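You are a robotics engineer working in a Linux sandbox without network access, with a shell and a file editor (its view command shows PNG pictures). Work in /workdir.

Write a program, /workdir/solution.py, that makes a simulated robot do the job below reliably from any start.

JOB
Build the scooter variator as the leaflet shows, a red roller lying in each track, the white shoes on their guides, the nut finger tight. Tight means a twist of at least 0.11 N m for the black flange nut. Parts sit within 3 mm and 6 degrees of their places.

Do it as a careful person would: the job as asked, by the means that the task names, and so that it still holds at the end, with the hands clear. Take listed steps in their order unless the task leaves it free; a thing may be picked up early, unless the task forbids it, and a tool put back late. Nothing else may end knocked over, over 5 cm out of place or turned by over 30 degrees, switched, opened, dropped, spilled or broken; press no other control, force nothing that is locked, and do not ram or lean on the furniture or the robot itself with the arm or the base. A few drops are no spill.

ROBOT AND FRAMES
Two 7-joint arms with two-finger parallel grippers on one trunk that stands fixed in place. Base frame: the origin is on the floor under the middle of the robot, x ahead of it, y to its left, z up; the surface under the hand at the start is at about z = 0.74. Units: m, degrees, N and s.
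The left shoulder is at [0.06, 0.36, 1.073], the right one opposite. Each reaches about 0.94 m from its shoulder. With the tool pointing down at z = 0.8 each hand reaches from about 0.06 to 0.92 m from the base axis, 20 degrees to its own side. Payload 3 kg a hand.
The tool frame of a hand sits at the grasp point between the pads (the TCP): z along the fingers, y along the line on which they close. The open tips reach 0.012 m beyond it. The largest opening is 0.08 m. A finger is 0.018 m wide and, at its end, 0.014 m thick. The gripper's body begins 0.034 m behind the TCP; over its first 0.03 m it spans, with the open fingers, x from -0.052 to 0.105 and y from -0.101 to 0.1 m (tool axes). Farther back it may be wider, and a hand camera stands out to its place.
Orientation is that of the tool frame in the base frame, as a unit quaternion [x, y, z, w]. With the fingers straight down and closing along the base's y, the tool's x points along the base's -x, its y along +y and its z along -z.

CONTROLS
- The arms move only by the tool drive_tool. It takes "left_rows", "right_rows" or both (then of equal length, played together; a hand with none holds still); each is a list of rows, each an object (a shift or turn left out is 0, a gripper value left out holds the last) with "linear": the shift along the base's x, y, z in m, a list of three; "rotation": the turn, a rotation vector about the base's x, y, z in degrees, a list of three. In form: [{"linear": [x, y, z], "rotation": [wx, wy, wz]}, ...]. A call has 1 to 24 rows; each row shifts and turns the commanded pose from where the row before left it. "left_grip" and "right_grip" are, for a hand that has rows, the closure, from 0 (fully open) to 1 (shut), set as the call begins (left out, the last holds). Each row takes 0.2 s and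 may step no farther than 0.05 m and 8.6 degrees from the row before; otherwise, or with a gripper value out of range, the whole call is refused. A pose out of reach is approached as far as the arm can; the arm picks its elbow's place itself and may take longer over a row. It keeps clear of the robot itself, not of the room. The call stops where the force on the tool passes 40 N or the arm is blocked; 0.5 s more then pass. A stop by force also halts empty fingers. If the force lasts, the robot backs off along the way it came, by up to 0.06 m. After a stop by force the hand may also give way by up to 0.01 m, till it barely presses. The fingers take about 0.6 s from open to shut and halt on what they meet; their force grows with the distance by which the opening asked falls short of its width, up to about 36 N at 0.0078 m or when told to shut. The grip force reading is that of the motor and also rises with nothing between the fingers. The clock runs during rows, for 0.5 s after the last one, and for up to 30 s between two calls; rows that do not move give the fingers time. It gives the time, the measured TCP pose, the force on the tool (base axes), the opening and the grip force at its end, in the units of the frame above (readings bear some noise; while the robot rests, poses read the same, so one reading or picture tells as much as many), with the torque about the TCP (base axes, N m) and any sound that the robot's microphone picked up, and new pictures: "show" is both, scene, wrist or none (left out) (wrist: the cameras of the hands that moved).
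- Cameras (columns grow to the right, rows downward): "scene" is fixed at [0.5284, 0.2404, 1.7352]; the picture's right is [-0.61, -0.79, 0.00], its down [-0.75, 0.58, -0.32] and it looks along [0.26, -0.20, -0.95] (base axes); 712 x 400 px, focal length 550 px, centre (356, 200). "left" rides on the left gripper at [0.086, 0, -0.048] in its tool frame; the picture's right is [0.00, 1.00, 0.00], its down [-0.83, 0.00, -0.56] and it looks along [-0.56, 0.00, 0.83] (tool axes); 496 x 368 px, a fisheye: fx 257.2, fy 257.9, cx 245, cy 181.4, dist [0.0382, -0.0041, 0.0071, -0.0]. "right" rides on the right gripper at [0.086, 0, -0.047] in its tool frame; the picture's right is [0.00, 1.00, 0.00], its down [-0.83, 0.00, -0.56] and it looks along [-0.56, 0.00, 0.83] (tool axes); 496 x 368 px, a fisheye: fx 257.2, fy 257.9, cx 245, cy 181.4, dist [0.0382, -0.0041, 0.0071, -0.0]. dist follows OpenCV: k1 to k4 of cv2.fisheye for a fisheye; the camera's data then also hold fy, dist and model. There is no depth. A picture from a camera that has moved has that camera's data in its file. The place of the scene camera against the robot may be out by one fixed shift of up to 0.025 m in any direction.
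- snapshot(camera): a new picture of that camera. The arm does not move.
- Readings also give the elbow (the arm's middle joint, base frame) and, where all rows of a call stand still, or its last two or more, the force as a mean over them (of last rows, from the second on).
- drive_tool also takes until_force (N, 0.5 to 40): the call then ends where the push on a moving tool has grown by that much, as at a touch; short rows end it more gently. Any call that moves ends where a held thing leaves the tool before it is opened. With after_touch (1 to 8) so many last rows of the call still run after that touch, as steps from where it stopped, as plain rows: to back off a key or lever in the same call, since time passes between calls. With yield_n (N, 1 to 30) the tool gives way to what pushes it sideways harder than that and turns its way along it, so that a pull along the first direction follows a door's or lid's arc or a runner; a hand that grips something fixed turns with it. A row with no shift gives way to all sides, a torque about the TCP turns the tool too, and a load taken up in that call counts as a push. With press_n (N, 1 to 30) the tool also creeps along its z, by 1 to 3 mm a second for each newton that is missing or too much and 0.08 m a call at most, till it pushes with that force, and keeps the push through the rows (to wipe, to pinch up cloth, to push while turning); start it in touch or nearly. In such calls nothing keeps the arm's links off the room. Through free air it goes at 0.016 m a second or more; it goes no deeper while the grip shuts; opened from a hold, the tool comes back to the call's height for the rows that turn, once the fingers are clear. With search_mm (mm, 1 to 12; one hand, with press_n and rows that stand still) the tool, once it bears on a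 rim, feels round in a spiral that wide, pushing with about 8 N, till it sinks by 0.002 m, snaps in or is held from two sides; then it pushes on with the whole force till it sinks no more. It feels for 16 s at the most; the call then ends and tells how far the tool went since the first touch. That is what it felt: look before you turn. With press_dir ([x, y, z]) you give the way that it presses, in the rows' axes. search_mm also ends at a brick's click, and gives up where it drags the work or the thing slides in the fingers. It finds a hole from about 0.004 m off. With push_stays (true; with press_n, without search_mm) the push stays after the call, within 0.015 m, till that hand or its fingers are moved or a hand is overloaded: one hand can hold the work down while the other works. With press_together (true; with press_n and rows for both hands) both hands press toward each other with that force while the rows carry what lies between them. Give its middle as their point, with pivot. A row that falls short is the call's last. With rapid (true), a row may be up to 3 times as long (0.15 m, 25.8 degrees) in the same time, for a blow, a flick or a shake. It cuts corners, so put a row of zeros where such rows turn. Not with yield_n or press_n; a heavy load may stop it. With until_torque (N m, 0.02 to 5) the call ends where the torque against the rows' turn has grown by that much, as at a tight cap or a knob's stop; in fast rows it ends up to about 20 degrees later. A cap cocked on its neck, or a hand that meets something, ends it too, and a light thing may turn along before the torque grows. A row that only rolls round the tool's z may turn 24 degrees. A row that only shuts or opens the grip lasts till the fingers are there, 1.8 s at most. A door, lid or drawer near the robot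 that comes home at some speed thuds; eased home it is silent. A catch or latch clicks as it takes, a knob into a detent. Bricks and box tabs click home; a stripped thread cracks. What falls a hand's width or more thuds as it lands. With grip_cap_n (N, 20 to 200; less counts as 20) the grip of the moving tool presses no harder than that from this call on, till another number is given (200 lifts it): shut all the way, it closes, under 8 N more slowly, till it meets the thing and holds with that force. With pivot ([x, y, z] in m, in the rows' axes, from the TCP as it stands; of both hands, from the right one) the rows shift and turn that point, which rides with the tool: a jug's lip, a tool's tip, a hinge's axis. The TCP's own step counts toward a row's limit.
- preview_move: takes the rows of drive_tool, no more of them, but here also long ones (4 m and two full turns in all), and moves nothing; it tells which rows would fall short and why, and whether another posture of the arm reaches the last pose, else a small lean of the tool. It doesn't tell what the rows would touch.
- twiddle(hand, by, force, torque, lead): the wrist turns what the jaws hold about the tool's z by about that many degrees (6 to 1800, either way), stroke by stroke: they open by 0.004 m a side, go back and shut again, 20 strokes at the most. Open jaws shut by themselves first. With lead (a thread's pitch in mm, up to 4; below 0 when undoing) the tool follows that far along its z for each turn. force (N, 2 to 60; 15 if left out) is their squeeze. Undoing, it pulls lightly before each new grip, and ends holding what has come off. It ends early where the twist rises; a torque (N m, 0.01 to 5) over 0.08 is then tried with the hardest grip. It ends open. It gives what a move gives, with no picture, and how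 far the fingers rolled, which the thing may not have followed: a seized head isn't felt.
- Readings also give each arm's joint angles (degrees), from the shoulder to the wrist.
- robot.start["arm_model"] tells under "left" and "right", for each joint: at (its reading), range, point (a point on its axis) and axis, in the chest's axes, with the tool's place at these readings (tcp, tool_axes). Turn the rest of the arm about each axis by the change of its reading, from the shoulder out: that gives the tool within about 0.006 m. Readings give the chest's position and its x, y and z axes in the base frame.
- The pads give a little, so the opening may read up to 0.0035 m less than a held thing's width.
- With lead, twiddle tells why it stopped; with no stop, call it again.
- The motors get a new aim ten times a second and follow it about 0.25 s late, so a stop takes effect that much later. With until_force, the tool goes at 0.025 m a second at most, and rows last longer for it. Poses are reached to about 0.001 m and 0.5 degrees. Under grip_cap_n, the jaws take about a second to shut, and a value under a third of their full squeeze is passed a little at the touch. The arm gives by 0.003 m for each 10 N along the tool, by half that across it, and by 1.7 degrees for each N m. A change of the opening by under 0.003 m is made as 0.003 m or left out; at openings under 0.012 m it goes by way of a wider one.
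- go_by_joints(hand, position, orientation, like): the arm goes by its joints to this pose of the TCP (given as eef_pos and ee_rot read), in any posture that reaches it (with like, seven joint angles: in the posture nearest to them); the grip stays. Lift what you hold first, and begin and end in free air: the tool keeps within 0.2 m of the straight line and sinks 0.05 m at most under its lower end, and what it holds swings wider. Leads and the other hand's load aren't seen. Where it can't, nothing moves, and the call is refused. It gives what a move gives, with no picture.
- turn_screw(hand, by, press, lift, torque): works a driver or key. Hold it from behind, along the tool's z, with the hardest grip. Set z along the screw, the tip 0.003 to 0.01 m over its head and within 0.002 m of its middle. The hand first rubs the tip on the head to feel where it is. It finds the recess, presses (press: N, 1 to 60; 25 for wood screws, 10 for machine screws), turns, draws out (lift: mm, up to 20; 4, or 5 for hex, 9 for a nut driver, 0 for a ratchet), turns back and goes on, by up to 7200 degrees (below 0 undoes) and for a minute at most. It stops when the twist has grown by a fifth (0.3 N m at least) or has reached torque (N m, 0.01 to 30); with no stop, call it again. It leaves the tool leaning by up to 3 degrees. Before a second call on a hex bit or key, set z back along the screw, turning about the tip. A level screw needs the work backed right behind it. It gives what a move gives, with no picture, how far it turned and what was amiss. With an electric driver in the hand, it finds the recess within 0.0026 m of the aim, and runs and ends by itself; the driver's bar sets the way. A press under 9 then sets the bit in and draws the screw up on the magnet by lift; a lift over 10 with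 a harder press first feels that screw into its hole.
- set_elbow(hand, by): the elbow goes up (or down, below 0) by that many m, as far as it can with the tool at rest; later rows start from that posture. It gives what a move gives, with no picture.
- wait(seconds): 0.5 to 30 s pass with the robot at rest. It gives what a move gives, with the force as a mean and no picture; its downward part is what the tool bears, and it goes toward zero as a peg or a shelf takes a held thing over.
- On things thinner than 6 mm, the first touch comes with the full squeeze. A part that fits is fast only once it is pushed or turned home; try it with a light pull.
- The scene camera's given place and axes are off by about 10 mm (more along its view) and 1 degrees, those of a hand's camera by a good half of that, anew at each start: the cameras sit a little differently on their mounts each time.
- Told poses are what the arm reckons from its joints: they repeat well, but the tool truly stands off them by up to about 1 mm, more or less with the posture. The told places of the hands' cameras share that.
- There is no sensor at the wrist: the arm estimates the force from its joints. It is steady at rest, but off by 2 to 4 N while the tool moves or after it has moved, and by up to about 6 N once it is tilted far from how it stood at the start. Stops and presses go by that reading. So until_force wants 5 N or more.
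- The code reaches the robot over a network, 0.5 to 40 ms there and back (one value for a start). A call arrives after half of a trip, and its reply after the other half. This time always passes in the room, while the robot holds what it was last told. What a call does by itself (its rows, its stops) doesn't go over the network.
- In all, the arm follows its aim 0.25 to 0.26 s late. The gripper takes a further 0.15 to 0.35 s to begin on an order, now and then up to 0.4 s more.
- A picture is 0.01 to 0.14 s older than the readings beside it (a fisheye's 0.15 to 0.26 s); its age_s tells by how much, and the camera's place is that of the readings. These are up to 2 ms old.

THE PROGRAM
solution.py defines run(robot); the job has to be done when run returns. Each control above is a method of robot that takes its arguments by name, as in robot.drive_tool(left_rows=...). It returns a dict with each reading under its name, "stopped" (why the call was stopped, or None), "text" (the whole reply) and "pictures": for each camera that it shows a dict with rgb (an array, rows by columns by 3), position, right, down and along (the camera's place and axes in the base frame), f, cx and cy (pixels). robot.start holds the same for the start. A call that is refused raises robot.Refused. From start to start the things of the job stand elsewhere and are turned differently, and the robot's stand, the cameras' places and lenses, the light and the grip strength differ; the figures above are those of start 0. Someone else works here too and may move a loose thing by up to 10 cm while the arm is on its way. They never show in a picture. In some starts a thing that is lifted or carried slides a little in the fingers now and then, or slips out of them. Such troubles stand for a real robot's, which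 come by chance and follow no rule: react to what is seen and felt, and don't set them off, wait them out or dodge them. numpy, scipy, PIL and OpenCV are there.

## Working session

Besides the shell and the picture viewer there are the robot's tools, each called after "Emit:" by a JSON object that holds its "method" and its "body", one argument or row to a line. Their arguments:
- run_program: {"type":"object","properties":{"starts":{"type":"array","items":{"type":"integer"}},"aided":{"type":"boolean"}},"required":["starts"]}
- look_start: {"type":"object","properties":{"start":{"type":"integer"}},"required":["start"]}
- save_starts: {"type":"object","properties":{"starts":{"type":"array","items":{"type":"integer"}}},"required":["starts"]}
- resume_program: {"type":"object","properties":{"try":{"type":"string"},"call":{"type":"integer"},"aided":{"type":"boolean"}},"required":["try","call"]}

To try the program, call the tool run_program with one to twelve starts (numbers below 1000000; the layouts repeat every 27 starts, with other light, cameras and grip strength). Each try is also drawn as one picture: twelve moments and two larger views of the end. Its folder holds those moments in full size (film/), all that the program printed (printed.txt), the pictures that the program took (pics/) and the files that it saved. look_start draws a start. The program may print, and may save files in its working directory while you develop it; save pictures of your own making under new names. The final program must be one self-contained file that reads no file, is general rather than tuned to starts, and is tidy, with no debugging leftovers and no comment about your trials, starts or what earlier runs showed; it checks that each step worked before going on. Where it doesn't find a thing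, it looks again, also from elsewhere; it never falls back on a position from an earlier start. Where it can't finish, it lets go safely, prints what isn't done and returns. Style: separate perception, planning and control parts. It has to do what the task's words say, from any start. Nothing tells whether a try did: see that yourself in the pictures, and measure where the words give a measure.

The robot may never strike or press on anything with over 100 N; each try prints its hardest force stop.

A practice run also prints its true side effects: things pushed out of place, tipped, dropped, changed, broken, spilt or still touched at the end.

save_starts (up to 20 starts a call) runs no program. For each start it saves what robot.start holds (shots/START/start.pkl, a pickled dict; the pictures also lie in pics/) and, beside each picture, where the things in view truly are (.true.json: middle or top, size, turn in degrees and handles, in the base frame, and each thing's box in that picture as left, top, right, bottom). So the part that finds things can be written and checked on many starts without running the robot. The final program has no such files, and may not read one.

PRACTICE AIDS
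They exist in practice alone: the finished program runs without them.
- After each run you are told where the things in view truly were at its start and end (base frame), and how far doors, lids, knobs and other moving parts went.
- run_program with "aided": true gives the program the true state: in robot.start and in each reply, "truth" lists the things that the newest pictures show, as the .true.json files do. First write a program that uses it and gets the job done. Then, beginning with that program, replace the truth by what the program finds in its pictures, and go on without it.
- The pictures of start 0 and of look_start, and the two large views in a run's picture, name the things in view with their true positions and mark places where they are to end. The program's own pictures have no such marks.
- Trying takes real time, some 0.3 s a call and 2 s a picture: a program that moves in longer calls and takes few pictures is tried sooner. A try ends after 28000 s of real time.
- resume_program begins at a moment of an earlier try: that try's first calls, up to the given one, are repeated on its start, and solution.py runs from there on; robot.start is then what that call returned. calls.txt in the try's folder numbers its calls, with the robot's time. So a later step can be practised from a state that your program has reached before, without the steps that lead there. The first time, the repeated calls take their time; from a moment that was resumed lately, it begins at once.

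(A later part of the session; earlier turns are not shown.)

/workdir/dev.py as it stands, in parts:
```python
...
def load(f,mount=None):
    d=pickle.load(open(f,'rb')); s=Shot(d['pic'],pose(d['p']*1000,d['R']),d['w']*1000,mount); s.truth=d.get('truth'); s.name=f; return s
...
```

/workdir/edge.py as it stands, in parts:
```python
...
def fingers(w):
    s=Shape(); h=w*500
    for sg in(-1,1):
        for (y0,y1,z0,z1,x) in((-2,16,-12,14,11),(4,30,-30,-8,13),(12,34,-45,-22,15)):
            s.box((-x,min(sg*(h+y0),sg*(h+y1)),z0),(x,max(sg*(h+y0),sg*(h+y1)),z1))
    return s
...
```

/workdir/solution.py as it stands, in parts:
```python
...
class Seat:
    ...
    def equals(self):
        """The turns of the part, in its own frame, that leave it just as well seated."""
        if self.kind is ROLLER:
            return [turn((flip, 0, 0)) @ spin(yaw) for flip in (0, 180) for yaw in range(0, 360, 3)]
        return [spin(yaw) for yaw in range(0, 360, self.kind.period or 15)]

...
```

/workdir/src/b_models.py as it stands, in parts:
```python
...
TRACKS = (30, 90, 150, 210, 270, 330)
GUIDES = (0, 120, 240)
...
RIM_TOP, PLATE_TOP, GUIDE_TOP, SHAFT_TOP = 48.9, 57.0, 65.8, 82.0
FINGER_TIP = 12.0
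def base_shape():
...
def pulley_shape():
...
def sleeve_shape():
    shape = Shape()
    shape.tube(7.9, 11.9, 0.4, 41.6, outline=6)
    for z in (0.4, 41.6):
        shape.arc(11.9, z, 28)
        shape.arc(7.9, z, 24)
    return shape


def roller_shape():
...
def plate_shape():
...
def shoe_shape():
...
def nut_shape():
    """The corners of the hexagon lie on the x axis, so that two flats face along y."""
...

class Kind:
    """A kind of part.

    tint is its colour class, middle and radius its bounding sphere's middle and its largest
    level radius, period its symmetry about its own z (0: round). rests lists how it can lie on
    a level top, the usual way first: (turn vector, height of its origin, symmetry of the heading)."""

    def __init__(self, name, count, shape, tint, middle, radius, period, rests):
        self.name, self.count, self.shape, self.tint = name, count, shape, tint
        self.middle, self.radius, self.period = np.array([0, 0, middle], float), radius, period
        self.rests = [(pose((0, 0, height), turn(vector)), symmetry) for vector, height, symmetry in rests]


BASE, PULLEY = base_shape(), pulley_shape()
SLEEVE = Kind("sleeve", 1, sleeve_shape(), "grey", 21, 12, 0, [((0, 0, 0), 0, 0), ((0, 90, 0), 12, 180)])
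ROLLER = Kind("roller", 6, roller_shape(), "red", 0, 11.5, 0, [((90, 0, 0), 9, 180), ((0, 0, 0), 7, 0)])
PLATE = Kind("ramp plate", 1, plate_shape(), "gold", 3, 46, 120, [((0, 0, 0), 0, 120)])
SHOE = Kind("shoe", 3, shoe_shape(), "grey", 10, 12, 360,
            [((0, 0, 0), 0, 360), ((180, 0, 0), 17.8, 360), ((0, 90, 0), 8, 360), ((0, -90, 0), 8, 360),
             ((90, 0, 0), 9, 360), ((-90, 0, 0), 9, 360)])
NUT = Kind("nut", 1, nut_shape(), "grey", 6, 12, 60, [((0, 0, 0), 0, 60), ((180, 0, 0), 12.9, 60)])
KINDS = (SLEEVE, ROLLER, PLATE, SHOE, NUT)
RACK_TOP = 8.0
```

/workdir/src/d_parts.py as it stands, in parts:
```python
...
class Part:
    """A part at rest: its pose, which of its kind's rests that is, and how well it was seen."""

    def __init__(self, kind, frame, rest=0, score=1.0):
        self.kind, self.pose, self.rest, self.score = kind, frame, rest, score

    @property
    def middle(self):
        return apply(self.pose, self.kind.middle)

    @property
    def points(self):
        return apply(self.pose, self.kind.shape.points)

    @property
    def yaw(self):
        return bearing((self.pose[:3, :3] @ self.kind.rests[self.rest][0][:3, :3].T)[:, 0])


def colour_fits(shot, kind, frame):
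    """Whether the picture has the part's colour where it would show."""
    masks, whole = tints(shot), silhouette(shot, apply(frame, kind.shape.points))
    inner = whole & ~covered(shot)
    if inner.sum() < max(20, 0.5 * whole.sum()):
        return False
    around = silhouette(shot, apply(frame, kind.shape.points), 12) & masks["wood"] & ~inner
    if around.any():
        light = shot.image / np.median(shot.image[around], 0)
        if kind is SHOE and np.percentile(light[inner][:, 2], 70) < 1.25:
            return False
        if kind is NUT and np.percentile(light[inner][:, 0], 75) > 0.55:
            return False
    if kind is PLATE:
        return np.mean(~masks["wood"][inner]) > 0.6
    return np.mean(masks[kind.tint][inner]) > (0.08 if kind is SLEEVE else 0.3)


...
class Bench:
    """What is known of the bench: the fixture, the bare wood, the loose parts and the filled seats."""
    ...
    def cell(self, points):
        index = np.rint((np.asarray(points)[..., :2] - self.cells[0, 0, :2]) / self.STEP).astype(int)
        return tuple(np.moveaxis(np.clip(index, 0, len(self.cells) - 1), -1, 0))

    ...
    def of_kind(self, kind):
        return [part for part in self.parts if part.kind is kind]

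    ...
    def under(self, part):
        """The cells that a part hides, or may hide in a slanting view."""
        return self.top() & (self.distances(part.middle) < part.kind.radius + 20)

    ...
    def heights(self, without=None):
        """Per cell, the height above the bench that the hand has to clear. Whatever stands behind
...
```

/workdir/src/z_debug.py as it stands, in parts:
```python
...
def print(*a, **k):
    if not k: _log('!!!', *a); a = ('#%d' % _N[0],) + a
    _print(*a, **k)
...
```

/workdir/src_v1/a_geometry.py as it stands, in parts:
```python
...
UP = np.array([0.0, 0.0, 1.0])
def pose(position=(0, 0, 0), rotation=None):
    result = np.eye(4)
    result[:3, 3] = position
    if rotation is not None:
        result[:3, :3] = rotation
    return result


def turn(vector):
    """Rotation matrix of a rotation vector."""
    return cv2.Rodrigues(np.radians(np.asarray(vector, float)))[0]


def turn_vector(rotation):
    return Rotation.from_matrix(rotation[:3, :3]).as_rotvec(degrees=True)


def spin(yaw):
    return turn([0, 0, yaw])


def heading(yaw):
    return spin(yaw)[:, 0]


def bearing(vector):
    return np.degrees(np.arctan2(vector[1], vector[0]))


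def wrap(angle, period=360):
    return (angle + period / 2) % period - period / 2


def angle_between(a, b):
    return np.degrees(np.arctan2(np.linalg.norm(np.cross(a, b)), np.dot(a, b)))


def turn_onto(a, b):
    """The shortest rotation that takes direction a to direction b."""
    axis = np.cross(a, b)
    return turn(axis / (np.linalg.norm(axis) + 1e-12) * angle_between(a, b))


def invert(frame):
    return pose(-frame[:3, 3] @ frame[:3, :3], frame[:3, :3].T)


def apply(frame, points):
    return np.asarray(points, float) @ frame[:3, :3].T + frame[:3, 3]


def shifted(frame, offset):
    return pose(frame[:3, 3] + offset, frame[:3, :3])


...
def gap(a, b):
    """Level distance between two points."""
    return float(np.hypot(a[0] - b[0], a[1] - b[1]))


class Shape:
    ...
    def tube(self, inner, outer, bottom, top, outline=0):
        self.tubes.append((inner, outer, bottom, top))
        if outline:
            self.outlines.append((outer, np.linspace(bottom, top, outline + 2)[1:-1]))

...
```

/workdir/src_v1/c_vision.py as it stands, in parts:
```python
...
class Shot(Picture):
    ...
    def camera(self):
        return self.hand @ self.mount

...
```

```bash
cd /workdir; cp -r src src_v2; python - <<'EOF'
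import re
def sub(f,a,b,n=1):
    s=open(f).read(); assert a in s,(f,a); open(f,'w').write(s.replace(a,b) if n==0 else s.replace(a,b,n))
A,B,D='src/a_geometry.py','src/b_models.py','src/d_parts.py'
sub(A,'''    return np.degrees(np.arctan2(vector[1], vector[0]))''','''    vector = np.asarray(vector)
    return np.degrees(np.arctan2(vector[..., 1], vector[..., 0]))''')
sub(A,'''    return np.asarray(points, float) @ frame[:3, :3].T + frame[:3, 3]
''','''    """Points carried into a frame, or into each of a stack of frames."""
    origin = frame[:3, 3] if frame.ndim == 2 else frame[..., None, :3, 3]
    return np.asarray(points, float) @ np.swapaxes(frame[..., :3, :3], -1, -2) + origin
''')
sub(A,'''    return pose(frame[:3, 3] + offset, frame[:3, :3])
''','''    result = frame.copy()
    result[..., :3, 3] += offset
    return result
''')
sub(B,'''    shape.tube(7.9, 11.9, 0.4, 41.6, outline=6)
    for z in (0.4, 41.6):''','''    shape.tube(7.9, 11.9, -20.6, 20.6, outline=6)
    for z in (-20.6, 20.6):''')
s=open(B).read(); i=s.index('class Kind:')
s=s[:i]+'''class Kind:
    """A kind of part.

    tint is its colour class, middle the height of its middle in its own frame, radius its largest
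    level radius, period its symmetry about its own z (0: round, and alike at both ends).
    rests lists how it can lie on a level top, the usual way first: (turn vector, height of its
    origin, symmetry of the heading); basin is the lean from which it safely drops onto one of them.
    pinches lists how it can be held, the way for fitting first: (closing directions, width, height
    of the point between the pads)."""

    def __init__(self, name, count, shape, tint, middle, radius, period, basin, rests, pinches):
        self.name, self.count, self.shape, self.tint = name, count, shape, tint
        self.middle, self.radius, self.period, self.basin = middle * UP, radius, period, basin
        self.rests = [(pose((0, 0, height), turn(vector)), symmetry) for vector, height, symmetry in rests]
        self.pinches = pinches

    def equal(self, yaw, flipped=False):
        """The nearest turn, in the part's own frame, that leaves it looking the same."""
        step = self.period or 1
        return pose(rotation=spin(step * round(yaw / step)) @ turn((180 * (flipped and not self.period), 0, 0)))

    def quarter_turns(self, rest):
        """How often a part that lies this way has to be turned over to lie the usual way."""
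        return round(angle_between(self.rests[rest][0][2, :3], self.rests[0][0][2, :3]) / 90)


BASE, PULLEY = base_shape(), pulley_shape()
RADIAL, AXIAL = [heading(yaw) for yaw in range(0, 360, 10)], [UP, -UP]
SLEEVE = Kind("sleeve", 1, sleeve_shape(), "grey", 0, 12, 0, 8,
              [((0, 0, 0), 21, 0), ((0, 90, 0), 12, 180)], [(RADIAL, 24, 0), (AXIAL, 42, 0)])
ROLLER = Kind("roller", 6, roller_shape(), "red", 0, 11.5, 0, 18,
              [((90, 0, 0), 9, 180), ((0, 0, 0), 7, 0)], [(AXIAL, 14, 0), (RADIAL, 18, 0)])
PLATE = Kind("ramp plate", 1, plate_shape(), "gold", 3, 46, 120, 12, [((0, 0, 0), 0, 120)], [(RADIAL, 24, 12.5)])
SHOE = Kind("shoe", 3, shoe_shape(), "grey", 10, 12, 360, 8,
            [((0, 0, 0), 0, 360), ((180, 0, 0), 17.8, 360), ((0, 90, 0), 8, 360), ((0, -90, 0), 8, 360),
             ((90, 0, 0), 9, 360), ((-90, 0, 0), 9, 360)],
            [(RADIAL[9::18], 18, 11), (RADIAL[::18], 16, 11), (AXIAL, 18, 8.9)])
NUT = Kind("nut", 1, nut_shape(), "grey", 6, 12, 60, 36,
           [((0, 0, 0), 0, 60), ((180, 0, 0), 12.9, 60), ((107.3, 0, 0), 11.9, 360)],
           [(RADIAL[3::6], 17, 11), (RADIAL, 24, 1), (AXIAL, 13, 6.5)])
KINDS = (SLEEVE, ROLLER, PLATE, SHOE, NUT)
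RACK_TOP = 8.0
'''
open(B,'w').write(s)
sub(D,'''
    @property
    def yaw(self):
        return bearing((self.pose[:3, :3] @ self.kind.rests[self.rest][0][:3, :3].T)[:, 0])
''','')
sub(D,"np.percentile(light[inner][:, 2], 70) < 1.25","np.percentile(light[inner][:, 2], 70) < 1.6")
sub(D,"np.percentile(light[inner][:, 0], 75) > 0.55","np.percentile(light[inner][:, 0], 15) > 0.6")
EOF
cat > src/e_plan.py <<'EOF'

# ======================================================================================
# Planning: reach, clearance, grasps and ways
# ======================================================================================

DOWN = np.diag([-1.0, 1.0, -1.0])
NEVER = np.inf
LEAST_TILT, MOST_TILT = -34, 52


def tool(position, yaw, tilt=0, toward=0):
    """A tool pose: fingers down, turned by yaw, then tilted so that they point toward a heading."""
    return pose(position, turn(-tilt * heading(toward + 90)) @ spin(yaw) @ DOWN)


def backed(frame, distance):
    """The tool pose drawn back along its fingers."""
    return frame @ pose((0, 0, -distance))


def lowest_tip(frame):
    return frame[..., 2, 3] + FINGER_TIP * frame[..., 2, 2] - 9 * abs(frame[..., 2, 0])


def lattice(xs, ys, zs):
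    return np.array(list(itertools.product(xs, ys, zs)), float)


def body_points():
    """Points on the palm, the box behind it, the camera on its mast and the wrist's housing."""
    across, narrow = np.linspace(-105, 105, 17), (-20, -7, 7, 20)
    return np.vstack([lattice((-23, -8, 8, 23), across, [-34]), lattice((-30, 30), across, [-60]),
                      lattice((-34, 34), across, [-95]), lattice((-52, -40), narrow, [-44]), lattice([-54], narrow, (-65, -88))]
                     + [lattice([x], narrow, [z]) for x, z in ((45, -76), (60, -68), (76, -57), (86, -52), (95, -47), (106, -62))]
                     + [62 * heading(yaw) + z * UP for yaw in range(0, 360, 30) for z in (-108, -160)])


BODY = body_points()


@functools.lru_cache(maxsize=None)
def hand_points(opening):
    """Points all over the side of the hand that can meet something, in the tool frame."""
    sections = (9, 0, 14.5, FINGER_TIP), (9, 0, 14.5, -4), (10, 14, 24, -6), (12, 24, 31, -16)
    return np.vstack([BODY] + [lattice(np.linspace(-x, x, 4), side * (opening / 2 + np.linspace(inner, outer, 3)), [z])
                               for (x, inner, outer, z), side in itertools.product(sections, (-1, 1))])


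class Reach:
    """What one arm can reach, and the way its tool takes between two poses. Takes stacks of poses too."""

    WRIST, OFFSET, EASY, LIMIT = 207.0, 88.0, 696.0, 711.0

    def __init__(self, side, chest):
        self.side = side
        sign = 1 if side == "left" else -1
        self.shoulder = chest + (60, 360 * sign, 0)
        self.mid_roll = -45 * sign

    def wrist(self, frame):
        axis = frame[..., :3, 2]
        back = frame[..., :3, 3] - self.WRIST * axis
        inward = np.cross(axis, np.cross(self.shoulder - back, axis))
        return back + self.OFFSET * inward / np.linalg.norm(inward, axis=-1, keepdims=True)

    def stretch(self, frame):
        return np.linalg.norm(self.wrist(frame) - self.shoulder, axis=-1)

    def roll(self, frame):
        """The tool's yaw, lean aside, from the middle of the wrist's range."""
        x, z = frame[..., :3, 0], frame[..., :3, 2]
        level = x[..., :2] + x[..., 2:] * z[..., :2] / (1.001 - z[..., 2:])
        return wrap(bearing(-level) - bearing(frame[..., :3, 3] - self.shoulder) - self.mid_roll)

    def yaw(self, frame):
        """The tool's yaw as the wrist would wind to it."""
        return bearing(frame[..., :3, 3] - self.shoulder) + self.mid_roll + self.roll(frame)

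    def cost(self, frame):
        stretch, roll = self.stretch(frame), abs(self.roll(frame))
        cost = (np.maximum(0, stretch - self.EASY) / 6) ** 2 + (np.maximum(0, roll - 130) / 20) ** 2
        return np.where((stretch > self.LIMIT) | (roll > 154), NEVER, cost)

    def way(self, start, end, stride=35, swing=8):
        """Poses from start (left out) to end, a row apart."""
        lean_a, lean_b = (turn_vector(turn_onto(-UP, frame[:3, 2])) for frame in (start, end))
        yaw_a, yaw_b, shift = self.yaw(start), self.yaw(end), end[:3, 3] - start[:3, 3]
        count = int(max(np.linalg.norm(shift) / stride, (abs(yaw_b - yaw_a) + np.linalg.norm(lean_b - lean_a)) / swing)) + 1
        return [pose(start[:3, 3] + shift * t, turn(lean_a + (lean_b - lean_a) * t) @ spin(yaw_a + (yaw_b - yaw_a) * t) @ DOWN)
                for t in np.arange(1, count) / count] + [end]


class Room:
    """The free space over the bench, leaving out the part that is being handled."""

    def __init__(self, bench, without=None):
        self.bench = bench
        self.tight = bench.level + bench.heights(without)
        self.loose, self.wide = (cv2.dilate(self.tight, np.ones((size, size))) for size in (5, 25))

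    def headroom(self, frame, points, loose=False):
        points = apply(frame, points)
        return np.min(points[..., 2] - (self.loose if loose else self.tight)[self.bench.cell(points)], -1)

    def cost(self, reach, frames, points, so_far=0.0):
        """The cost so far plus that of each tool pose in a stack, for reach and clearance."""
        wrist = reach.wrist(frames)
        costs = np.where(wrist[:, 2] - 65 > self.wide[self.bench.cell(wrist)], so_far + reach.cost(frames), NEVER)
        left = costs < NEVER
        costs[left] += np.where(self.headroom(frames[left], points) < 1.5, NEVER, 0)
        left = costs < NEVER
        costs[left] += 0.2 * np.clip(6 - self.headroom(frames[left], points, True), 0, 10)
        return costs

    def route(self, reach, start, end, points):
        """Poses to pass from start to end, no higher over the bench than it takes to clear all."""
        way = np.array([start] + reach.way(start, end, 12, 5))
        levels = np.maximum(way[:, 2, 3] + 14 - self.headroom(way, points, True), min(start[2, 3], end[2, 3]))
        levels[[0, -1]] = np.maximum(levels[[0, -1]], (start[2, 3], end[2, 3]))
        apart = np.abs(np.subtract.outer(np.arange(len(way)), np.arange(len(way))))
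        way[:, 2, 3] = (levels - 14 * np.maximum(apart - 3, 0)).max(1)
        return [*way[:-1:3], way[-1], end]


class Grasp:
    """A way to hold a part: the fingers close along a direction, on either side of a point.

    tips is the height of the finger tips over that point, offset the distance by which the point
    sits toward the camera, and tilt the turn that lifts the camera. cant lifts one finger and skew
    turns both about the vertical; the part gives way to these two as the fingers shut."""

    def __init__(self, part, closing, width, point, tips, tilt=0, offset=0, cant=0, skew=0):
        self.kind, self.part_pose, self.width = part.kind, part.pose, width
        self.tilt, self.offset, self.cant, self.skew = tilt, offset, cant, skew
        self.opening = width + 12 + round(abs(skew) / 4)
        self.awkwardness = abs(tilt) / 12 + abs(cant) / 4 + abs(skew) / 6 + 15 * abs(closing[2])
        across = np.cross(UP, closing) / np.hypot(*closing[:2])
        square = pose(rotation=np.c_[across, closing, np.cross(across, closing)] @ turn((0, tilt, 0)))
        square[:3, 3] = point - apply(square, (offset, 0, 5))
        square[2, 3] += point[2] + tips - lowest_tip(square)
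        self.held = invert(square) @ part.pose
        self.pose = pose(point, spin(skew) @ turn(cant * across)) @ pose(-point) @ square

    def is_square(self):
        """Whether nothing wider than meant comes between the fingers."""
        x, y, z = apply(self.held, self.kind.shape.points).T
        return not np.any((abs(x) < 9) & (z < FINGER_TIP) & (abs(y) > self.width / 2 + 1))

    def aim_at(self, part):
        """Follows the part to where it has been found to lie."""
        off = invert(part.pose) @ self.part_pose
        part_pose = part.pose @ self.kind.equal(bearing(off[:3, 0]), off[2, 2] < 0)
        self.pose, self.part_pose = part_pose @ invert(self.part_pose) @ self.pose, part_pose


def fitting_grasps(part):
    """The ways to hold a part, lying the usual way, that leave its lower portion free to go in."""
    directions, width, _ = part.kind.pinches[0]
    tips = {SLEEVE: 9, ROLLER: -2.5, PLATE: 2.5, SHOE: 0.5, NUT: -2}[part.kind]
    if part.kind is ROLLER:
        styles = [(0, offset, cant) for offset in (-4.5, 4.5) for cant in (0, 3, -3, 6, -6, 9, -9)]
    else:
        styles = [(tilt,) for tilt in ((0,) if part.kind is NUT else (0, 6, -6, 12, -12, 18, -18))]
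    return [Grasp(part, part.pose[:3, :3] @ direction, width, part.middle, tips, *style)
            for direction in directions for style in styles]


def moving_grasps(part, styles):
    """The ways to hold a part, however it lies, in these styles: (tilt, offset, cant, skew)."""
    found, bottom = [], part.points[:, 2].min()
    for directions, width, height in part.kind.pinches:
        point = apply(part.pose, height * UP)
        for closing in np.array(directions) @ part.pose[:3, :3].T:
            tips = max(-7, bottom + 2.8 + (width / 2 + 21) * abs(closing[2]) - point[2])
            if abs(closing[2]) < 0.55 and tips < -2:
                found += [Grasp(part, closing, width, point, tips, *style) for style in styles
                          if len(directions) <= 6 or not any(style[2:])]
    return [grasp for grasp in found if grasp.is_square()]


CARRYING = [(tilt, 0, 0, skew) for tilt in (0, 10, -10, 20, -20, 28, 36, 44) for skew in (0, 10, -10, 20, -20)]
TURNING = [(MOST_TILT, offset) for offset in (0, 4, 8)]


def releases(kind, held):
    """(cost, rest, tool pose) for each way to let go of a held part so that it comes to lie at the origin."""
    for rest, (frame, _) in enumerate(kind.rests):
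        up, back = frame[2, :3], -held[2, :3]
        like = held @ kind.equal(bearing(back) - bearing(up), up[2] * back[2] < -1e-3)
        up = like[:3, :3] @ up
        tilt = np.clip(bearing((-up[2], up[0])), LEAST_TILT, MOST_TILT)
        cant = np.clip(np.degrees(np.arcsin(up[1])), -4, 4)
        hand_up = turn((0, -tilt, 0)) @ turn((cant, 0, 0)) @ -UP
        lean = angle_between(up, hand_up)
        if lean < kind.basin:
            hand = pose(rotation=frame[:3, :3] @ like[:3, :3].T @ turn_onto(hand_up, up))
            hand[:3, 3] = apply(frame, kind.middle) - apply(hand @ like, kind.middle)
            hand[2, 3] -= apply(hand @ like, kind.shape.points)[:, 2].min()
            drop = max(0, 2 - apply(hand, hand_points(30))[:, 2].min())
            if drop < kind.basin / 3:
                yield 6 * (lean / 3 + drop) / kind.basin, rest, shifted(hand, drop * UP)


class Seat:
    """A part's place in the variator, in the pulley's frame.

    narrows are the heights over the seat at which the part has to be lined up with something, floor
    the lowest level to which the finger tips may go. The part is lowered toward the height depth,
    and is in if it comes within slack of that. equals are the turns of the part, in its own frame,
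    that leave it just as well seated."""

    TRACK_FINGERS = 23.0

    def __init__(self, kind, yaw=0):
        self.kind, self.yaw = kind, yaw
        position, rotation, self.narrows, self.floor, self.depth, self.slack = {
            SLEEVE: ((0, 0, 33), (0, 0, 0), (SHAFT_TOP - 12,), 47.0, -2.5, 6.0),
            ROLLER: ((26.0, 0, 38.0), (90, 0, 0), (20.0,), 46.3, 0.0, 1.3),
            PLATE: ((0, 0, 54), (0, 0, 0), (SHAFT_TOP - 54, GUIDE_TOP - 55), 0.0, -2.5, 5.5),
            SHOE: ((40.1, 0, 50.3), (0, 0, 0), (GUIDE_TOP - 50.3,), 0.0, -3.5, 6.0),
            NUT: ((0, 0, 69), (0, 0, 0), (SHAFT_TOP - 69,), 0.0, 6.0, 4.5)}[kind]
        self.pose = pose(rotation=spin(yaw)) @ pose(position, turn(rotation))
        self.entry = self.narrows[0]
        self.equals = np.array([kind.equal(angle, flipped) for flipped in (False, True)[:1 + (kind is ROLLER)]
                                for angle in range(0, 360, kind.period or (3 if kind is ROLLER else 15))])

    def holds(self, frame):
        """Whether a part at this pose sits right."""
        off = invert(self.pose) @ frame
        twist = abs(wrap(bearing(off[:3, 0]), self.kind.period)) if self.kind in (PLATE, SHOE) else 0
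        return (np.linalg.norm(apply(off, self.kind.middle) - self.kind.middle) < 2.2
                and max(angle_between(off[:3, 2], UP), twist) < 5)

    def tool_pose(self, fixture, equal, held, height=0):
        """The tool pose that holds the part at a height over the seat, as far as the fingers may go down.
        Over a track, the fingers keep between the shaft and the guides."""
        frame = pose(height * UP) @ self.pose @ equal @ invert(held)
        frame[..., 2, 3] += np.maximum(0, self.floor - lowest_tip(frame))
        if self.kind is ROLLER:
            radius = (frame[..., :3, 3] + 9 * frame[..., :3, 2]) @ heading(self.yaw)
            frame = shifted(frame, np.multiply.outer(self.TRACK_FINGERS - radius, heading(self.yaw)))
        return fixture @ frame

    def cost(self, fixture, frames, held):
        """How ill each tool pose in a stack suits this seat."""
        local = invert(fixture @ pose(rotation=spin(self.yaw))) @ frames
        tilt, inward = np.degrees(np.arccos(np.clip(-local[:, 2, 2], -1, 1))), local[:, 0, 0] < 0
        if self.kind is ROLLER:
            radius = (local @ held)[:, 0, 3]
            return np.where((tilt < 10) & (radius > 25.7) & (radius < 33), tilt / 5 + 0.5 * inward, NEVER)
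        if self.kind is SHOE:
            return 3.0 * inward
        askew = (tilt > 2) | (np.hypot(local[:, 0, 3], local[:, 1, 3]) > 2)
        return np.where(askew & (self.kind is NUT), NEVER, 0.5 * (1 + frames[:, 0, 0]))


class Planner:
    """Chooses viewpoints, grasps, and places to set a part down within the fitting hand's reach."""

    def __init__(self, bench, fitter, helper):
        self.bench, self.fitter, self.helper = bench, fitter, helper

    def viewpoint(self, reach, here, mount, target, distance):
        """(cost, tool pose) from which the camera looks steeply down on a target."""
        yaws, tilts = np.array(list(itertools.product(range(0, 360, 20), (34, 22, 10)))).T
        frames = np.array([pose(rotation=spin(yaw) @ DOWN @ turn((0, tilt, 0))) for yaw, tilt in zip(yaws, tilts)])
        frames[:, :3, 3] = target - apply(frames @ mount, [(0, 0, distance)])[:, 0]
        frames[:, 2, 3] += np.maximum(0, 16 - Room(self.bench).headroom(frames, hand_points(80), True))
        costs = (reach.cost(frames) + (34 - tilts) / 8 + abs(reach.yaw(frames) - reach.yaw(here)) / 200
                 + np.linalg.norm(frames[:, :3, 3] - here[:3, 3], axis=1) / 400)
        return costs.min(), frames[costs.argmin()]

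    @staticmethod
    def picks(reach, room, grasps):
        """(cost, grasp) for those of the grasps that this arm can make, best first."""
        found = []
        for opening in {grasp.opening for grasp in grasps}:
            alike = [grasp for grasp in grasps if grasp.opening == opening]
            frames = np.array([grasp.pose for grasp in alike])
            costs = np.max([room.cost(reach, backed(frames, back), hand_points(opening)) for back in (0, 12, 24, 50, 80)], 0)
            found += [(cost + grasp.awkwardness, grasp) for cost, grasp in zip(costs, alike) if cost < NEVER]
        return sorted(found, key=lambda item: item[0])

    def seating(self, room, seat, held):
        """(cost, equal): the best of the seat's equal turns for a part held this way."""
        frames = seat.tool_pose(self.bench.fixture, seat.equals, held)
        costs = room.cost(self.fitter, frames, BODY, seat.cost(self.bench.fixture, frames, held))
        return costs.min(), seat.equals[costs.argmin()]

    def fitting(self, part, seat):
        """(cost, grasp) with which the fitting hand can take the part straight to its seat."""
        room, best = Room(self.bench, part), (NEVER, None)
        for cost, grasp in self.picks(self.fitter, room, fitting_grasps(part) if part.rest == 0 else []):
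            if cost < best[0]:
                cost += self.seating(room, seat, grasp.held)[0]
            if cost < best[0]:
                best = cost, grasp
        return best

    def spots(self, room, part):
        """A stack of poses on free places within the fitting hand's reach, and their costs."""
        bench = self.bench
        bare = (bench.wood | bench.under(part)) & (room.tight < bench.level + 1)
        margin = cv2.distanceTransform(bare.astype(np.uint8), cv2.DIST_L2, 5) * bench.STEP - part.kind.radius
        found = [(gap(place, part.middle) / 150 + max(0, 45 - free) / 20, pose(place, spin(yaw)))
                 for place, free in zip(bench.cells[::4, ::4].reshape(-1, 3), margin[::4, ::4].ravel())
                 if free > 14 and self.fitter.stretch(tool(place + 15 * UP, 0)) < Reach.EASY for yaw in range(0, 360, 30)]
        return np.reshape([spot for _, spot in found], (-1, 4, 4)), np.array([cost for cost, _ in found])

    def prospects(self, room, seat, rest, spots):
        """For each spot, the cost of the next step with a part that lies there this way:
        fitting it, or else turning it over."""
        kind = seat.kind
        part = Part(kind, kind.rests[rest][0], rest)
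        if rest == 0:
            steps = [(self.seating(room, seat, grasp.held)[0], self.fitter, grasp)
                     for grasp in fitting_grasps(part) if grasp.awkwardness < 0.1]
        else:
            steps = [(cost, reach, grasp) for grasp in moving_grasps(part, TURNING) if grasp.awkwardness < 4.5
                     for cost, after, _ in releases(kind, grasp.held) if kind.quarter_turns(after) < kind.quarter_turns(rest)
                     for reach in (self.fitter, self.helper)]
        return np.min([np.full(len(spots), NEVER)] + [room.cost(reach, spots @ grasp.pose, hand_points(grasp.opening), cost)
                                                      for cost, reach, grasp in steps[::1 + len(steps) // 13]], 0)

    def landing(self, room, part, seat, holds):
        """(reach, grasp, tool pose, part): the best of these holds (cost, reach, grasp, held), where
        to let go with it, and how the part will then lie; or None."""
        kind, best, prospects = part.kind, (NEVER, None), {}
        spots, spot_costs = self.spots(room, part)
        ways = [(cost + extra + 20 * kind.quarter_turns(rest), reach, grasp, held, rest, frame)
                for cost, reach, grasp, held in holds for extra, rest, frame in releases(kind, held)]
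        for cost, reach, grasp, held, rest, frame in sorted(ways, key=lambda way: way[0]):
            if cost + 1.5 > best[0] or len(spots) == 0:
                break
            if rest not in prospects:
                prospects[rest] = spot_costs + self.prospects(room, seat, rest, spots)
            frames = spots @ frame
            costs = cost + prospects[rest] + abs(reach.yaw(frames) - reach.yaw(part.pose @ invert(held))) / 120
            costs = room.cost(reach, frames, hand_points(grasp.opening), np.where(costs < best[0], costs, NEVER))
            if costs.min() < best[0]:
                k = costs.argmin()
                best = costs[k], (reach, grasp, frames[k], Part(kind, spots[k] @ kind.rests[rest][0], rest))
        return best[1]

    def ferrying(self, part, seat):
        """The landing for a part that can't be fitted as it lies."""
        room, holds = Room(self.bench, part), {}
        grasps = moving_grasps(part, CARRYING + (TURNING if part.rest != 0 else []))
        for reach in (self.helper, self.fitter):
            for cost, grasp in self.picks(reach, room, grasps):
                outcome = tuple(rest for _, rest, _ in releases(part.kind, grasp.held)) if grasp.tilt == MOST_TILT else ()
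                holds.setdefault((reach.side, grasp.tilt, grasp.offset, grasp.width, outcome), (cost, reach, grasp, grasp.held))
        return self.landing(room, part, seat, holds.values())
EOF
cat > t11.py <<'EOF'
from dev import *
NAME={'pulley sleeve':SLEEVE,'ramp plate':PLATE,'red roller weight':ROLLER,'white guide shoe':SHOE,'black flange nut':NUT}
L,R=Reach('left',np.array([0,0,1073.])),Reach('right',np.array([0,0,1073.]))
def world(st):
    B=Bench(pose((785,60,740)),pose((785,60,740))); B.wood=(B.cells[...,0]>570)&(B.cells[...,0]<(925 if st==4 else 980))&(B.cells[...,1]<470); B.wood|=(B.cells[...,0]>570)&(B.cells[...,0]<1000)&(B.cells[...,1]<-40); B.seen[:]=True
    T={}
    for f in glob.glob(f'shots/{st}/**/*.true.json',recursive=True):
        j=json.load(open(f)); j=j if isinstance(j,list) else j.get('things',j)
        for t in j:
            if t['name'] in NAME: T[tuple(t['centre'])]=t
    for c,t in T.items():
        k=NAME[t['name']]; yaw=t['yaw']+{PLATE:90,NUT:30}.get(k,0)
        B.parts.append(Part(k,pose((c[0]*1e3,c[1]*1e3,748 if k is ROLLER else 740),spin(yaw))@k.rests[0][0]))
    return B
def say(f): return '%s%d/%d(%d,%d)'%(f[0].side[0],f[1].tilt,f[0].stretch(f[1].pose),*f[3].middle[:2])
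if __name__=='__main__':
  for st in range(14):
    B=world(st); P=Planner(B,L,R); out=[]; t0=time.time()
    for seat in [Seat(SLEEVE)]+[Seat(ROLLER,y) for y in TRACKS]+[Seat(PLATE)]+[Seat(SHOE,y) for y in GUIDES]+[Seat(NUT)]:
        ps=B.of_kind(seat.kind)
        if not ps: out.append('missing'); continue
        (c,g),p=min(((P.fitting(p,seat),p) for p in ps),key=lambda a:a[0][0])
        if g: out.append('%s:%.1f'%(seat.kind.name[:2],c))
        else:
            f=P.ferrying(p,seat)
            out.append('%s>%s'%(seat.kind.name[:2],'NONE(%d,%d)'%tuple(p.middle[:2]) if not f else say(f)))
        B.parts.remove(p); B.seated.append(seat)
    print(st,'%.0fs'%(time.time()-t0),' '.join(out))
EOF
python t11.py
```

```text
0 3s sl:0.4 ro:1.8 ro:0.0 ro:0.0 ro:0.8 ro:3.8 ro:3.8 ra>r-20/695(657,-84) sh:4.2 sh>r0/539(625,-164) sh>r0/604(641,-148) nu>r28/698(657,-132)
1 4s sl>r0/666(657,-36) ro:1.8 ro:1.1 ro:1.5 ro:1.6 ro:4.3 ro:2.2 ra>r44/700(673,220) sh:1.2 sh>r0/594(657,-132) sh>r0/536(625,-164) nu>r0/669(657,-132)
2 3s sl:0.5 ro:1.8 ro:0.0 ro:0.0 ro:1.5 ro:3.8 ro:4.0 ra>r10/694(657,-84) sh>NONE(711,-201) sh>r0/646(689,-84) sh>r0/633(641,-148) nu>r0/581(641,-148)
3 3s sl:0.4 ro:1.8 ro:0.0 ro:0.0 ro:1.5 ro:3.8 ro:3.8 ra>r-10/695(641,-52) sh:1.2 sh:0.5 sh>r0/575(641,-148) nu>r44/698(689,-84)
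4 3s sl:0.4 ro:1.8 ro:0.0 ro:0.0 ro:4.3 ro:6.5 ro:6.4 ra>r-20/696(641,-36) sh:1.2 sh>r0/663(689,-68) sh>r0/495(625,-164) nu>r0/625(641,-148)
5 3s sl:0.5 ro:1.8 ro:0.0 ro:0.0 ro:1.5 ro:3.8 ro:3.8 ra>r28/688(689,-84) sh:1.2 sh>r0/605(657,-132) sh>r0/652(657,-132) nu>r0/696(657,-132)
6 3s sl:0.4 ro:1.8 ro:0.0 ro:0.0 ro:1.5 ro:3.8 ro:3.7 ra>r-20/694(641,-20) sh:1.2 sh>r0/663(657,-132) sh>r0/575(641,-148) nu>r-20/688(657,-132)
7 3s sl:0.4 ro:1.8 ro:0.0 ro:0.0 ro:1.5 ro:3.8 ro:3.8 ra>r-10/692(641,-52) sh:1.2 sh>r0/562(641,-148) sh>r-10/696(657,-132) nu>r0/664(657,-132)
8 3s sl:2.7 ro:1.8 ro:0.0 ro:0.0 ro:1.5 ro:3.8 ro:3.8 ra>r-20/700(641,-36) sh:1.2 sh>r0/648(689,-84) sh>r0/571(641,-148) nu>r20/694(657,-132)
9 3s sl:0.4 ro:1.8 ro:0.0 ro:0.0 ro:1.5 ro:3.8 ro:3.8 ra>r-20/701(673,-100) sh:3.0 sh>r28/696(689,-84) sh>r0/656(673,-100) nu>r0/677(657,-132)
10 3s sl:0.4 ro:1.8 ro:0.0 ro:0.0 ro:1.5 ro:3.8 ro:3.8 ra>r44/706(689,220) sh:1.2 sh:0.5 sh>r0/543(641,-148) nu>r0/602(657,-132)
11 3s sl:0.4 ro:1.8 ro:0.0 ro:0.0 ro:1.5 ro:3.8 ro:3.8 ra>r-10/699(657,-100) sh>NONE(746,-162) sh>r-10/669(705,-68) sh>r0/555(625,-164) nu>r28/698(689,-84)
12 3s sl:0.5 ro:1.8 ro:0.0 ro:0.0 ro:1.5 ro:3.8 ro:3.8 ra>r28/698(657,-84) sh>NONE(768,-71) sh>r0/593(657,-132) sh>r-10/678(657,-132) nu>r0/688(689,-84)
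13 3s sl:0.4 ro:1.8 ro:1.1 ro:1.5 ro:1.6 ro:4.3 ro:2.2 ra>r-20/694(657,-68) sh:1.2 sh>r0/640(689,-84) sh>r0/593(641,-148) nu>r28/691(689,-84)<string>:1121: RuntimeWarning: invalid value encountered in arcsin
```

```bash
cd /workdir; sed -i 's/cant = np.clip(np.degrees(np.arcsin(up\[1\])), -4, 4)/cant = np.clip(np.degrees(up[1]), -4, 4)/' src/e_plan.py; cat > t16.py <<'EOF'
from t11 import *
for st in (1,10,2,11,12):
    B=world(st); print(st,[(p.kind.name[:3],*p.middle[:2].round().astype(int).tolist(),round(bearing(p.pose[:3,0]))) for p in B.parts if p.kind is not ROLLER])
B=world(1); B.parts=[p for p in B.parts if p.kind not in (ROLLER,SLEEVE)]; P=Planner(B,L,R); p=B.of_kind(PLATE)[0]; room=Room(B,p)
spots,c=P.spots(room,p); pr=P.prospects(room,Seat(PLATE),0,spots)
for s,a,b in zip(spots[::12],c[::12],pr.reshape(-1,12).min(1)):
    if s[1,3]<100: print(s[:2,3],'%.1f %.1f'%(a,b))
EOF
python t16.py
```

```text
1 [('sle', 767, -120, -127), ('ram', 901, -122, 7), ('sho', 691, -110, 5), ('sho', 720, -230, 28), ('sho', 653, -206, 24), ('nut', 793, -207, -62)]
10 [('sle', 673, 36, -57), ('ram', 898, -89, -35), ('sho', 657, -73, -7), ('sho', 662, -209, 31), ('sho', 673, -150, -29), ('nut', 716, -180, -77)]
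2 [('sle', 683, -128, -104), ('ram', 828, -126, 0), ('sho', 711, -201, 17), ('sho', 745, -123, -2), ('sho', 769, -292, 3), ('nut', 712, -263, -72)]
11 [('sle', 656, -46, -60), ('ram', 831, -108, 10), ('sho', 746, -162, 25), ('sho', 823, -194, 22), ('sho', 689, -290, 5), ('nut', 898, -203, -61)]
12 [('sle', 703, -114, -114), ('ram', 893, -172, 15), ('sho', 768, -71, 7), ('sho', 705, -174, 18), ('sho', 845, -288, -13), ('nut', 806, -177, -55)]
[641. -52.] 3.1 0.3
[641. -36.] 2.8 0.3
[641. -20.] 2.8 0.3
[641.  -4.] 2.9 0.3
[641.  12.] 2.9 0.3
[641.  28.] 3.0 0.3
[641.  44.] 3.0 0.3
[641.  60.] 3.1 0.3
[641.  76.] 3.1 0.3
[641.  92.] 3.2 0.3
[657. -36.] 3.2 0.3
```

```bash
cd /workdir; python - <<'EOF'
def sub(f,a,b,n=1):
    s=open(f).read(); assert a in s,(f,a); open(f,'w').write(s.replace(a,b) if n==0 else s.replace(a,b,n))
E='src/e_plan.py'
sub(E,'''            steps = [(self.seating(room, seat, grasp.held)[0], self.fitter, grasp)
                     for grasp in fitting_grasps(part) if grasp.awkwardness < 0.1]
        else:
            steps = [(cost, reach, grasp) for grasp in moving_grasps(part, TURNING) if grasp.awkwardness < 4.5
''','''            steps = [(grasp.awkwardness + self.seating(room, seat, grasp.held)[0], self.fitter, grasp)
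                     for grasp in fitting_grasps(part)]
        else:
            steps = [(grasp.awkwardness + cost, reach, grasp) for grasp in moving_grasps(part, TURNING)
''')
sub(E,'''        return np.min([np.full(len(spots), NEVER)] + [room.cost(reach, spots @ grasp.pose, hand_points(grasp.opening), cost)
                                                      for cost, reach, grasp in steps[::1 + len(steps) // 13]], 0)
''','''        costs = [room.cost(reach, spots @ grasp.pose, hand_points(grasp.opening), cost)
                 for cost, reach, grasp in sorted(steps, key=lambda step: round(step[0], 2))[:10]]
        return np.min(costs + [np.full(len(spots), NEVER)], 0)
''')
sub(E,"gap(place, part.middle) / 150","gap(place, part.middle) / 80")
EOF
python t11.py
cat > t16.py <<'EOF'
from t11 import *
rng=np.random.default_rng(int(sys.argv[1]) if len(sys.argv:=__import__('sys').argv)>1 else 0) if 0 else np.random.default_rng(0)
import collections
res=collections.Counter()
for trial in range(60):
    B=world(trial%14); P=Planner(B,L,R)
    kind=[SLEEVE,ROLLER,SHOE,NUT][trial%4]; rest=rng.integers(1,len(kind.rests))
    order=list(KINDS); B.parts=[p for p in B.parts if order.index(p.kind)>=order.index(kind)]
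    if kind in (SHOE,NUT): B.seated=[Seat(PLATE)]
    B.parts.remove(B.of_kind(kind)[0])
    while True:
        xy=np.array([rng.uniform(600,860),rng.uniform(*((0,330) if kind is ROLLER else (-220,120)))])
        p=Part(kind,pose((*xy,740),spin(rng.uniform(0,360)))@kind.rests[rest][0],rest)
        if B.heights()[B.cell(p.points)].max()==0: break
    B.parts.append(p); seat=Seat(kind,{ROLLER:30}.get(kind,0)); out=[]; t0=time.time()
    for k in range(6):
        c,g=P.fitting(p,seat)
        if g: out.append('FIT'); break
        f=P.ferrying(p,seat)
        if not f: out.append('NONE'); break
        out.append(say(f)+'w%d o%d r%d'%(f[1].width,f[1].offset,f[3].rest)); B.parts.remove(p); p=f[3]; B.parts.append(p)
    res[out[-1]]+=1
    print(kind.name[:4],rest,xy.round(),'%.0fs'%(time.time()-t0),*out)
print(res)
EOF
sed -i '2s/.*/rng=np.random.default_rng(0)/' t16.py; python t16.py
```

```text
0 4s sl:0.4 ro:1.8 ro:0.0 ro:0.0 ro:0.8 ro:3.8 ro:3.8 ra>r-20/695(673,-100) sh:4.2 sh>r0/539(625,-164) sh>r0/604(625,-164) nu>r28/698(657,-132)
1 5s sl>r0/666(657,-52) ro:1.8 ro:1.1 ro:1.5 ro:1.6 ro:4.3 ro:2.2 ra>r44/700(641,-36) sh:1.2 sh>r0/594(657,-132) sh>r0/536(625,-164) nu>r0/669(657,-132)
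2 4s sl:0.5 ro:1.8 ro:0.0 ro:0.0 ro:1.5 ro:3.8 ro:4.0 ra>r10/694(657,-84) sh>r0/592(657,-132) sh>r0/646(689,-84) sh>r0/633(641,-148) nu>r0/581(641,-148)
3 3s sl:0.4 ro:1.8 ro:0.0 ro:0.0 ro:1.5 ro:3.8 ro:3.8 ra>r10/695(641,-52) sh:1.2 sh:0.5 sh>r0/575(641,-148) nu>r44/698(689,-84)
4 4s sl:0.4 ro:1.8 ro:0.0 ro:0.0 ro:4.3 ro:6.5 ro:6.4 ra>r-20/696(641,-36) sh:1.2 sh>r0/663(689,-68) sh>r0/495(625,-164) nu>r0/625(641,-148)
5 4s sl:0.5 ro:1.8 ro:0.0 ro:0.0 ro:1.5 ro:3.8 ro:3.8 ra>r28/688(689,-84) sh:1.2 sh>r0/605(657,-132) sh>r0/652(657,-132) nu>r0/696(657,-132)
6 4s sl:0.4 ro:1.8 ro:0.0 ro:0.0 ro:1.5 ro:3.8 ro:3.7 ra>r20/694(689,-68) sh:1.2 sh>r0/663(657,-132) sh>r0/575(625,-164) nu>r-20/688(657,-132)
7 4s sl:0.4 ro:1.8 ro:0.0 ro:0.0 ro:1.5 ro:3.8 ro:3.8 ra>r-10/692(657,-52) sh:1.2 sh>r0/562(641,-148) sh>r-10/696(657,-132) nu>r0/664(657,-132)
8 4s sl:2.7 ro:1.8 ro:0.0 ro:0.0 ro:1.5 ro:3.8 ro:3.8 ra>r-20/700(641,-36) sh:1.2 sh>r0/648(689,-84) sh>r0/571(641,-148) nu>r20/694(657,-132)
9 4s sl:0.4 ro:1.8 ro:0.0 ro:0.0 ro:1.5 ro:3.8 ro:3.8 ra>r-20/701(673,-100) sh:3.0 sh>r28/696(689,-84) sh>r0/656(673,-100) nu>r0/677(657,-132)
10 3s sl:0.4 ro:1.8 ro:0.0 ro:0.0 ro:1.5 ro:3.8 ro:3.8 ra>r44/706(641,12) sh:1.2 sh:0.5 sh>r0/543(625,-164) nu>r0/602(657,-132)
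11 4s sl:0.4 ro:1.8 ro:0.0 ro:0.0 ro:1.5 ro:3.8 ro:3.8 ra>r-10/699(673,-100) sh>r0/635(657,-132) sh>r-10/669(705,-68) sh>r0/555(625,-164) nu>r28/698(689,-84)
12 4s sl:0.5 ro:1.8 ro:0.0 ro:0.0 ro:1.5 ro:3.8 ro:3.8 ra>r28/698(657,-84) sh>r0/685(705,-68) sh>r0/593(657,-132) sh>r-10/678(657,-132) nu>r0/688(689,-84)
13 4s sl:0.4 ro:1.8 ro:1.1 ro:1.5 ro:1.6 ro:4.3 ro:2.2 ra>r-20/694(657,-68) sh:1.2 sh>r0/640(689,-84) sh>r0/593(641,-148) nu>r28/691(689,-84)
slee 1 [ 766. -128.] 1s r52/576(657,-116)w24 o8 r0 FIT
roll 1 [604. 268.] 1s l52/462(625,268)w18 o8 r0 FIT
shoe 3 [790. -35.] 1s r-20/677(695,-68)w18 o0 r3 r52/534(673,-84)w18 o8 r0 FIT
nut 2 [ 812. -219.] 1s r-20/633(657,-132)w24 o0 r0 FIT
slee 1 [609.  28.] 1s l52/612(625,28)w24 o0 r0 FIT
roll 1 [824. 179.] 1s l44/701(801,204)w18 o0 r0 FIT
shoe 3 [ 607. -178.] 1s l52/675(625,-148)w18 o8 r0 FIT
nut 1 [635.  25.] 1s r10/606(620,-33)w24 o0 r2 l-20/554(625,-36)w24 o0 r0 FIT
slee 1 [681. -55.] 1s r52/585(673,-52)w24 o0 r0 FIT
roll 1 [684. 196.] 1s l52/490(673,220)w18 o8 r0 FIT
shoe 4 [ 831. -143.] 1s r52/675(673,-84)w16 o0 r0 FIT
nut 1 [622.  63.] 1s l-10/534(622,135)w24 o0 r2 r-20/619(625,140)w24 o0 r0 FIT
slee 1 [662.  78.] 1s l52/523(625,108)w24 o0 r0 FIT
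roll 1 [687.  50.] 1s r52/607(625,12)w18 o8 r0 FIT
shoe 5 [ 660. -202.] 1s r0/537(616,-169)w18 o0 r5 l52/675(625,-148)w16 o8 r0 FIT
nut 2 [ 652. -189.] 1s l-20/670(625,-164)w24 o0 r0 FIT
slee 1 [678.   8.] 1s l52/677(641,12)w24 o4 r0 FIT
roll 1 [764. 306.] 1s l-20/617(689,284)w18 o0 r0 FIT
shoe 3 [730. -75.] 1s r0/659(710,-76)w18 o0 r3 r52/684(641,-52)w18 o8 r0 FIT
nut 2 [797. -51.] 1s r0/689(699,-68)w24 o0 r2 r-20/576(705,-68)w24 o0 r0 FIT
slee 1 [804. -79.] 1s r-20/691(705,-68)w24 o0 r1 r52/678(689,-68)w24 o0 r0 FIT
roll 1 [785. 308.] 1s l0/648(689,300)w18 o0 r1 l52/479(689,300)w18 o8 r0 FIT
shoe 1 [639. 111.] 1s l52/547(620,131)w16 o8 r4 l52/546(625,124)w16 o8 r0 FIT
nut 2 [814. -57.] 1s r10/690(691,-88)w24 o0 r2 r-20/621(673,-100)w24 o0 r0 FIT
slee 1 [740. -69.] 1s r0/660(657,-4)w42 o0 r1 r52/577(625,-4)w24 o0 r0 FIT
roll 1 [611. 242.] 1s l52/417(625,236)w18 o8 r0 FIT
shoe 3 [ 787. -215.] 3s r0/664(657,-106)w18 o0 r3 r0/571(657,-106)w18 o0 r3 r0/571(657,-106)w18 o0 r3 r0/571(657,-106)w18 o0 r3 r0/571(657,-106)w18 o0 r3 r0/571(657,-106)w18 o0 r3
nut 1 [ 819. -197.] 1s r-10/666(636,-145)w24 o0 r2 l-20/634(641,-148)w24 o0 r0 FIT
slee 1 [ 667. -138.] 1s r52/531(657,-132)w24 o0 r0 FIT
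roll 1 [659.  41.] 1s r52/676(657,44)w18 o8 r0 FIT
shoe 5 [675. -80.] 1s r0/607(662,-76)w18 o0 r5 r52/638(657,-84)w16 o8 r0 FIT
nut 2 [638. -82.] 1s r-20/515(625,-84)w24 o0 r0 FIT
slee 1 [611.  60.] 1s r52/590(625,44)w24 o0 r0 FIT
roll 1 [620. 215.] 1s l52/641(625,220)w18 o8 r0 FIT
shoe 5 [ 845. -177.] 1s r-20/684(657,-122)w16 o0 r5 r52/664(657,-116)w16 o8 r0 FIT
nut 2 [615. -91.] 1s l-20/625(625,-68)w24 o0 r0 FIT
slee 1 [ 680. -128.] 1s r52/676(641,-68)w24 o4 r0 FIT
roll 1 [829. 169.] 1s l44/693(801,204)w18 o0 r0 FIT
shoe 3 [ 786. -163.] 2s r0/679(633,-57)w18 o0 r3 r0/572(633,-57)w18 o0 r3 r0/572(633,-57)w18 o0 r3 r0/572(633,-57)w18 o0 r3 r0/572(633,-57)w18 o0 r3 r0/572(633,-57)w18 o0 r3
nut 2 [650. -41.] 1s l-20/596(657,-36)w24 o0 r0 FIT
slee 1 [623. 114.] 1s r52/567(625,124)w24 o8 r0 FIT
roll 1 [602. 255.] 1s l52/528(625,252)w18 o8 r0 FIT
shoe 3 [ 683. -156.] 1s r0/584(657,-122)w18 o0 r3 r52/664(657,-116)w18 o8 r0 FIT
nut 2 [651. -24.] 1s r52/617(641,-36)w24 o8 r0 FIT
slee 1 [ 850. -195.] 1s r-10/689(705,-68)w24 o0 r1 r52/546(705,-68)w24 o0 r0 FIT
roll 1 [616. 240.] 1s l52/647(625,236)w18 o8 r0 FIT
shoe 2 [827. -59.] 1s r-20/702(710,-76)w18 o0 r2 r52/684(705,-68)w18 o8 r0 FIT
nut 1 [ 619. -196.] 1s r0/506(620,-161)w24 o0 r2 l-20/633(625,-164)w24 o0 r0 FIT
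slee 1 [765. -51.] 1s r-10/664(705,-68)w24 o0 r1 r52/546(705,-68)w24 o0 r0 FIT
roll 1 [720. 167.] 1s l44/657(689,188)w18 o0 r0 FIT
shoe 2 [ 750. -153.] 1s r52/692(657,-52)w18 o8 r0 FIT
nut 1 [ 838. -198.] 1s r-10/684(636,-145)w24 o0 r2 l-20/634(641,-148)w24 o0 r0 FIT
slee 1 [ 699. -109.] 1s r0/608(625,-4)w42 o0 r1 r52/512(625,-4)w24 o0 r0 FIT
roll 1 [803. 160.] 1s l52/675(785,188)w18 o8 r0 FIT
shoe 1 [623.  21.] 1s r52/516(631,-52)w16 o8 r4 r52/489(625,-52)w16 o8 r0 FIT
nut 2 [ 808. -110.] 1s r-20/649(705,-68)w24 o0 r0 FIT
slee 1 [659. -97.] 1s r52/524(657,-100)w24 o0 r0 FIT
roll 1 [600. 246.] 1s l52/422(625,220)w18 o8 r0 FIT
shoe 1 [819. -76.] 1s r-20/695(705,-68)w16 o0 r1 r52/543(631,-68)w18 o8 r2 r52/482(625,-68)w18 o8 r0 FIT
nut 1 [853. -49.] 0s NONE
Counter({'FIT': 57, 'r0/571(657,-106)w18 o0 r3': 1, 'r0/572(633,-57)w18 o0 r3': 1, 'NONE': 1})
```

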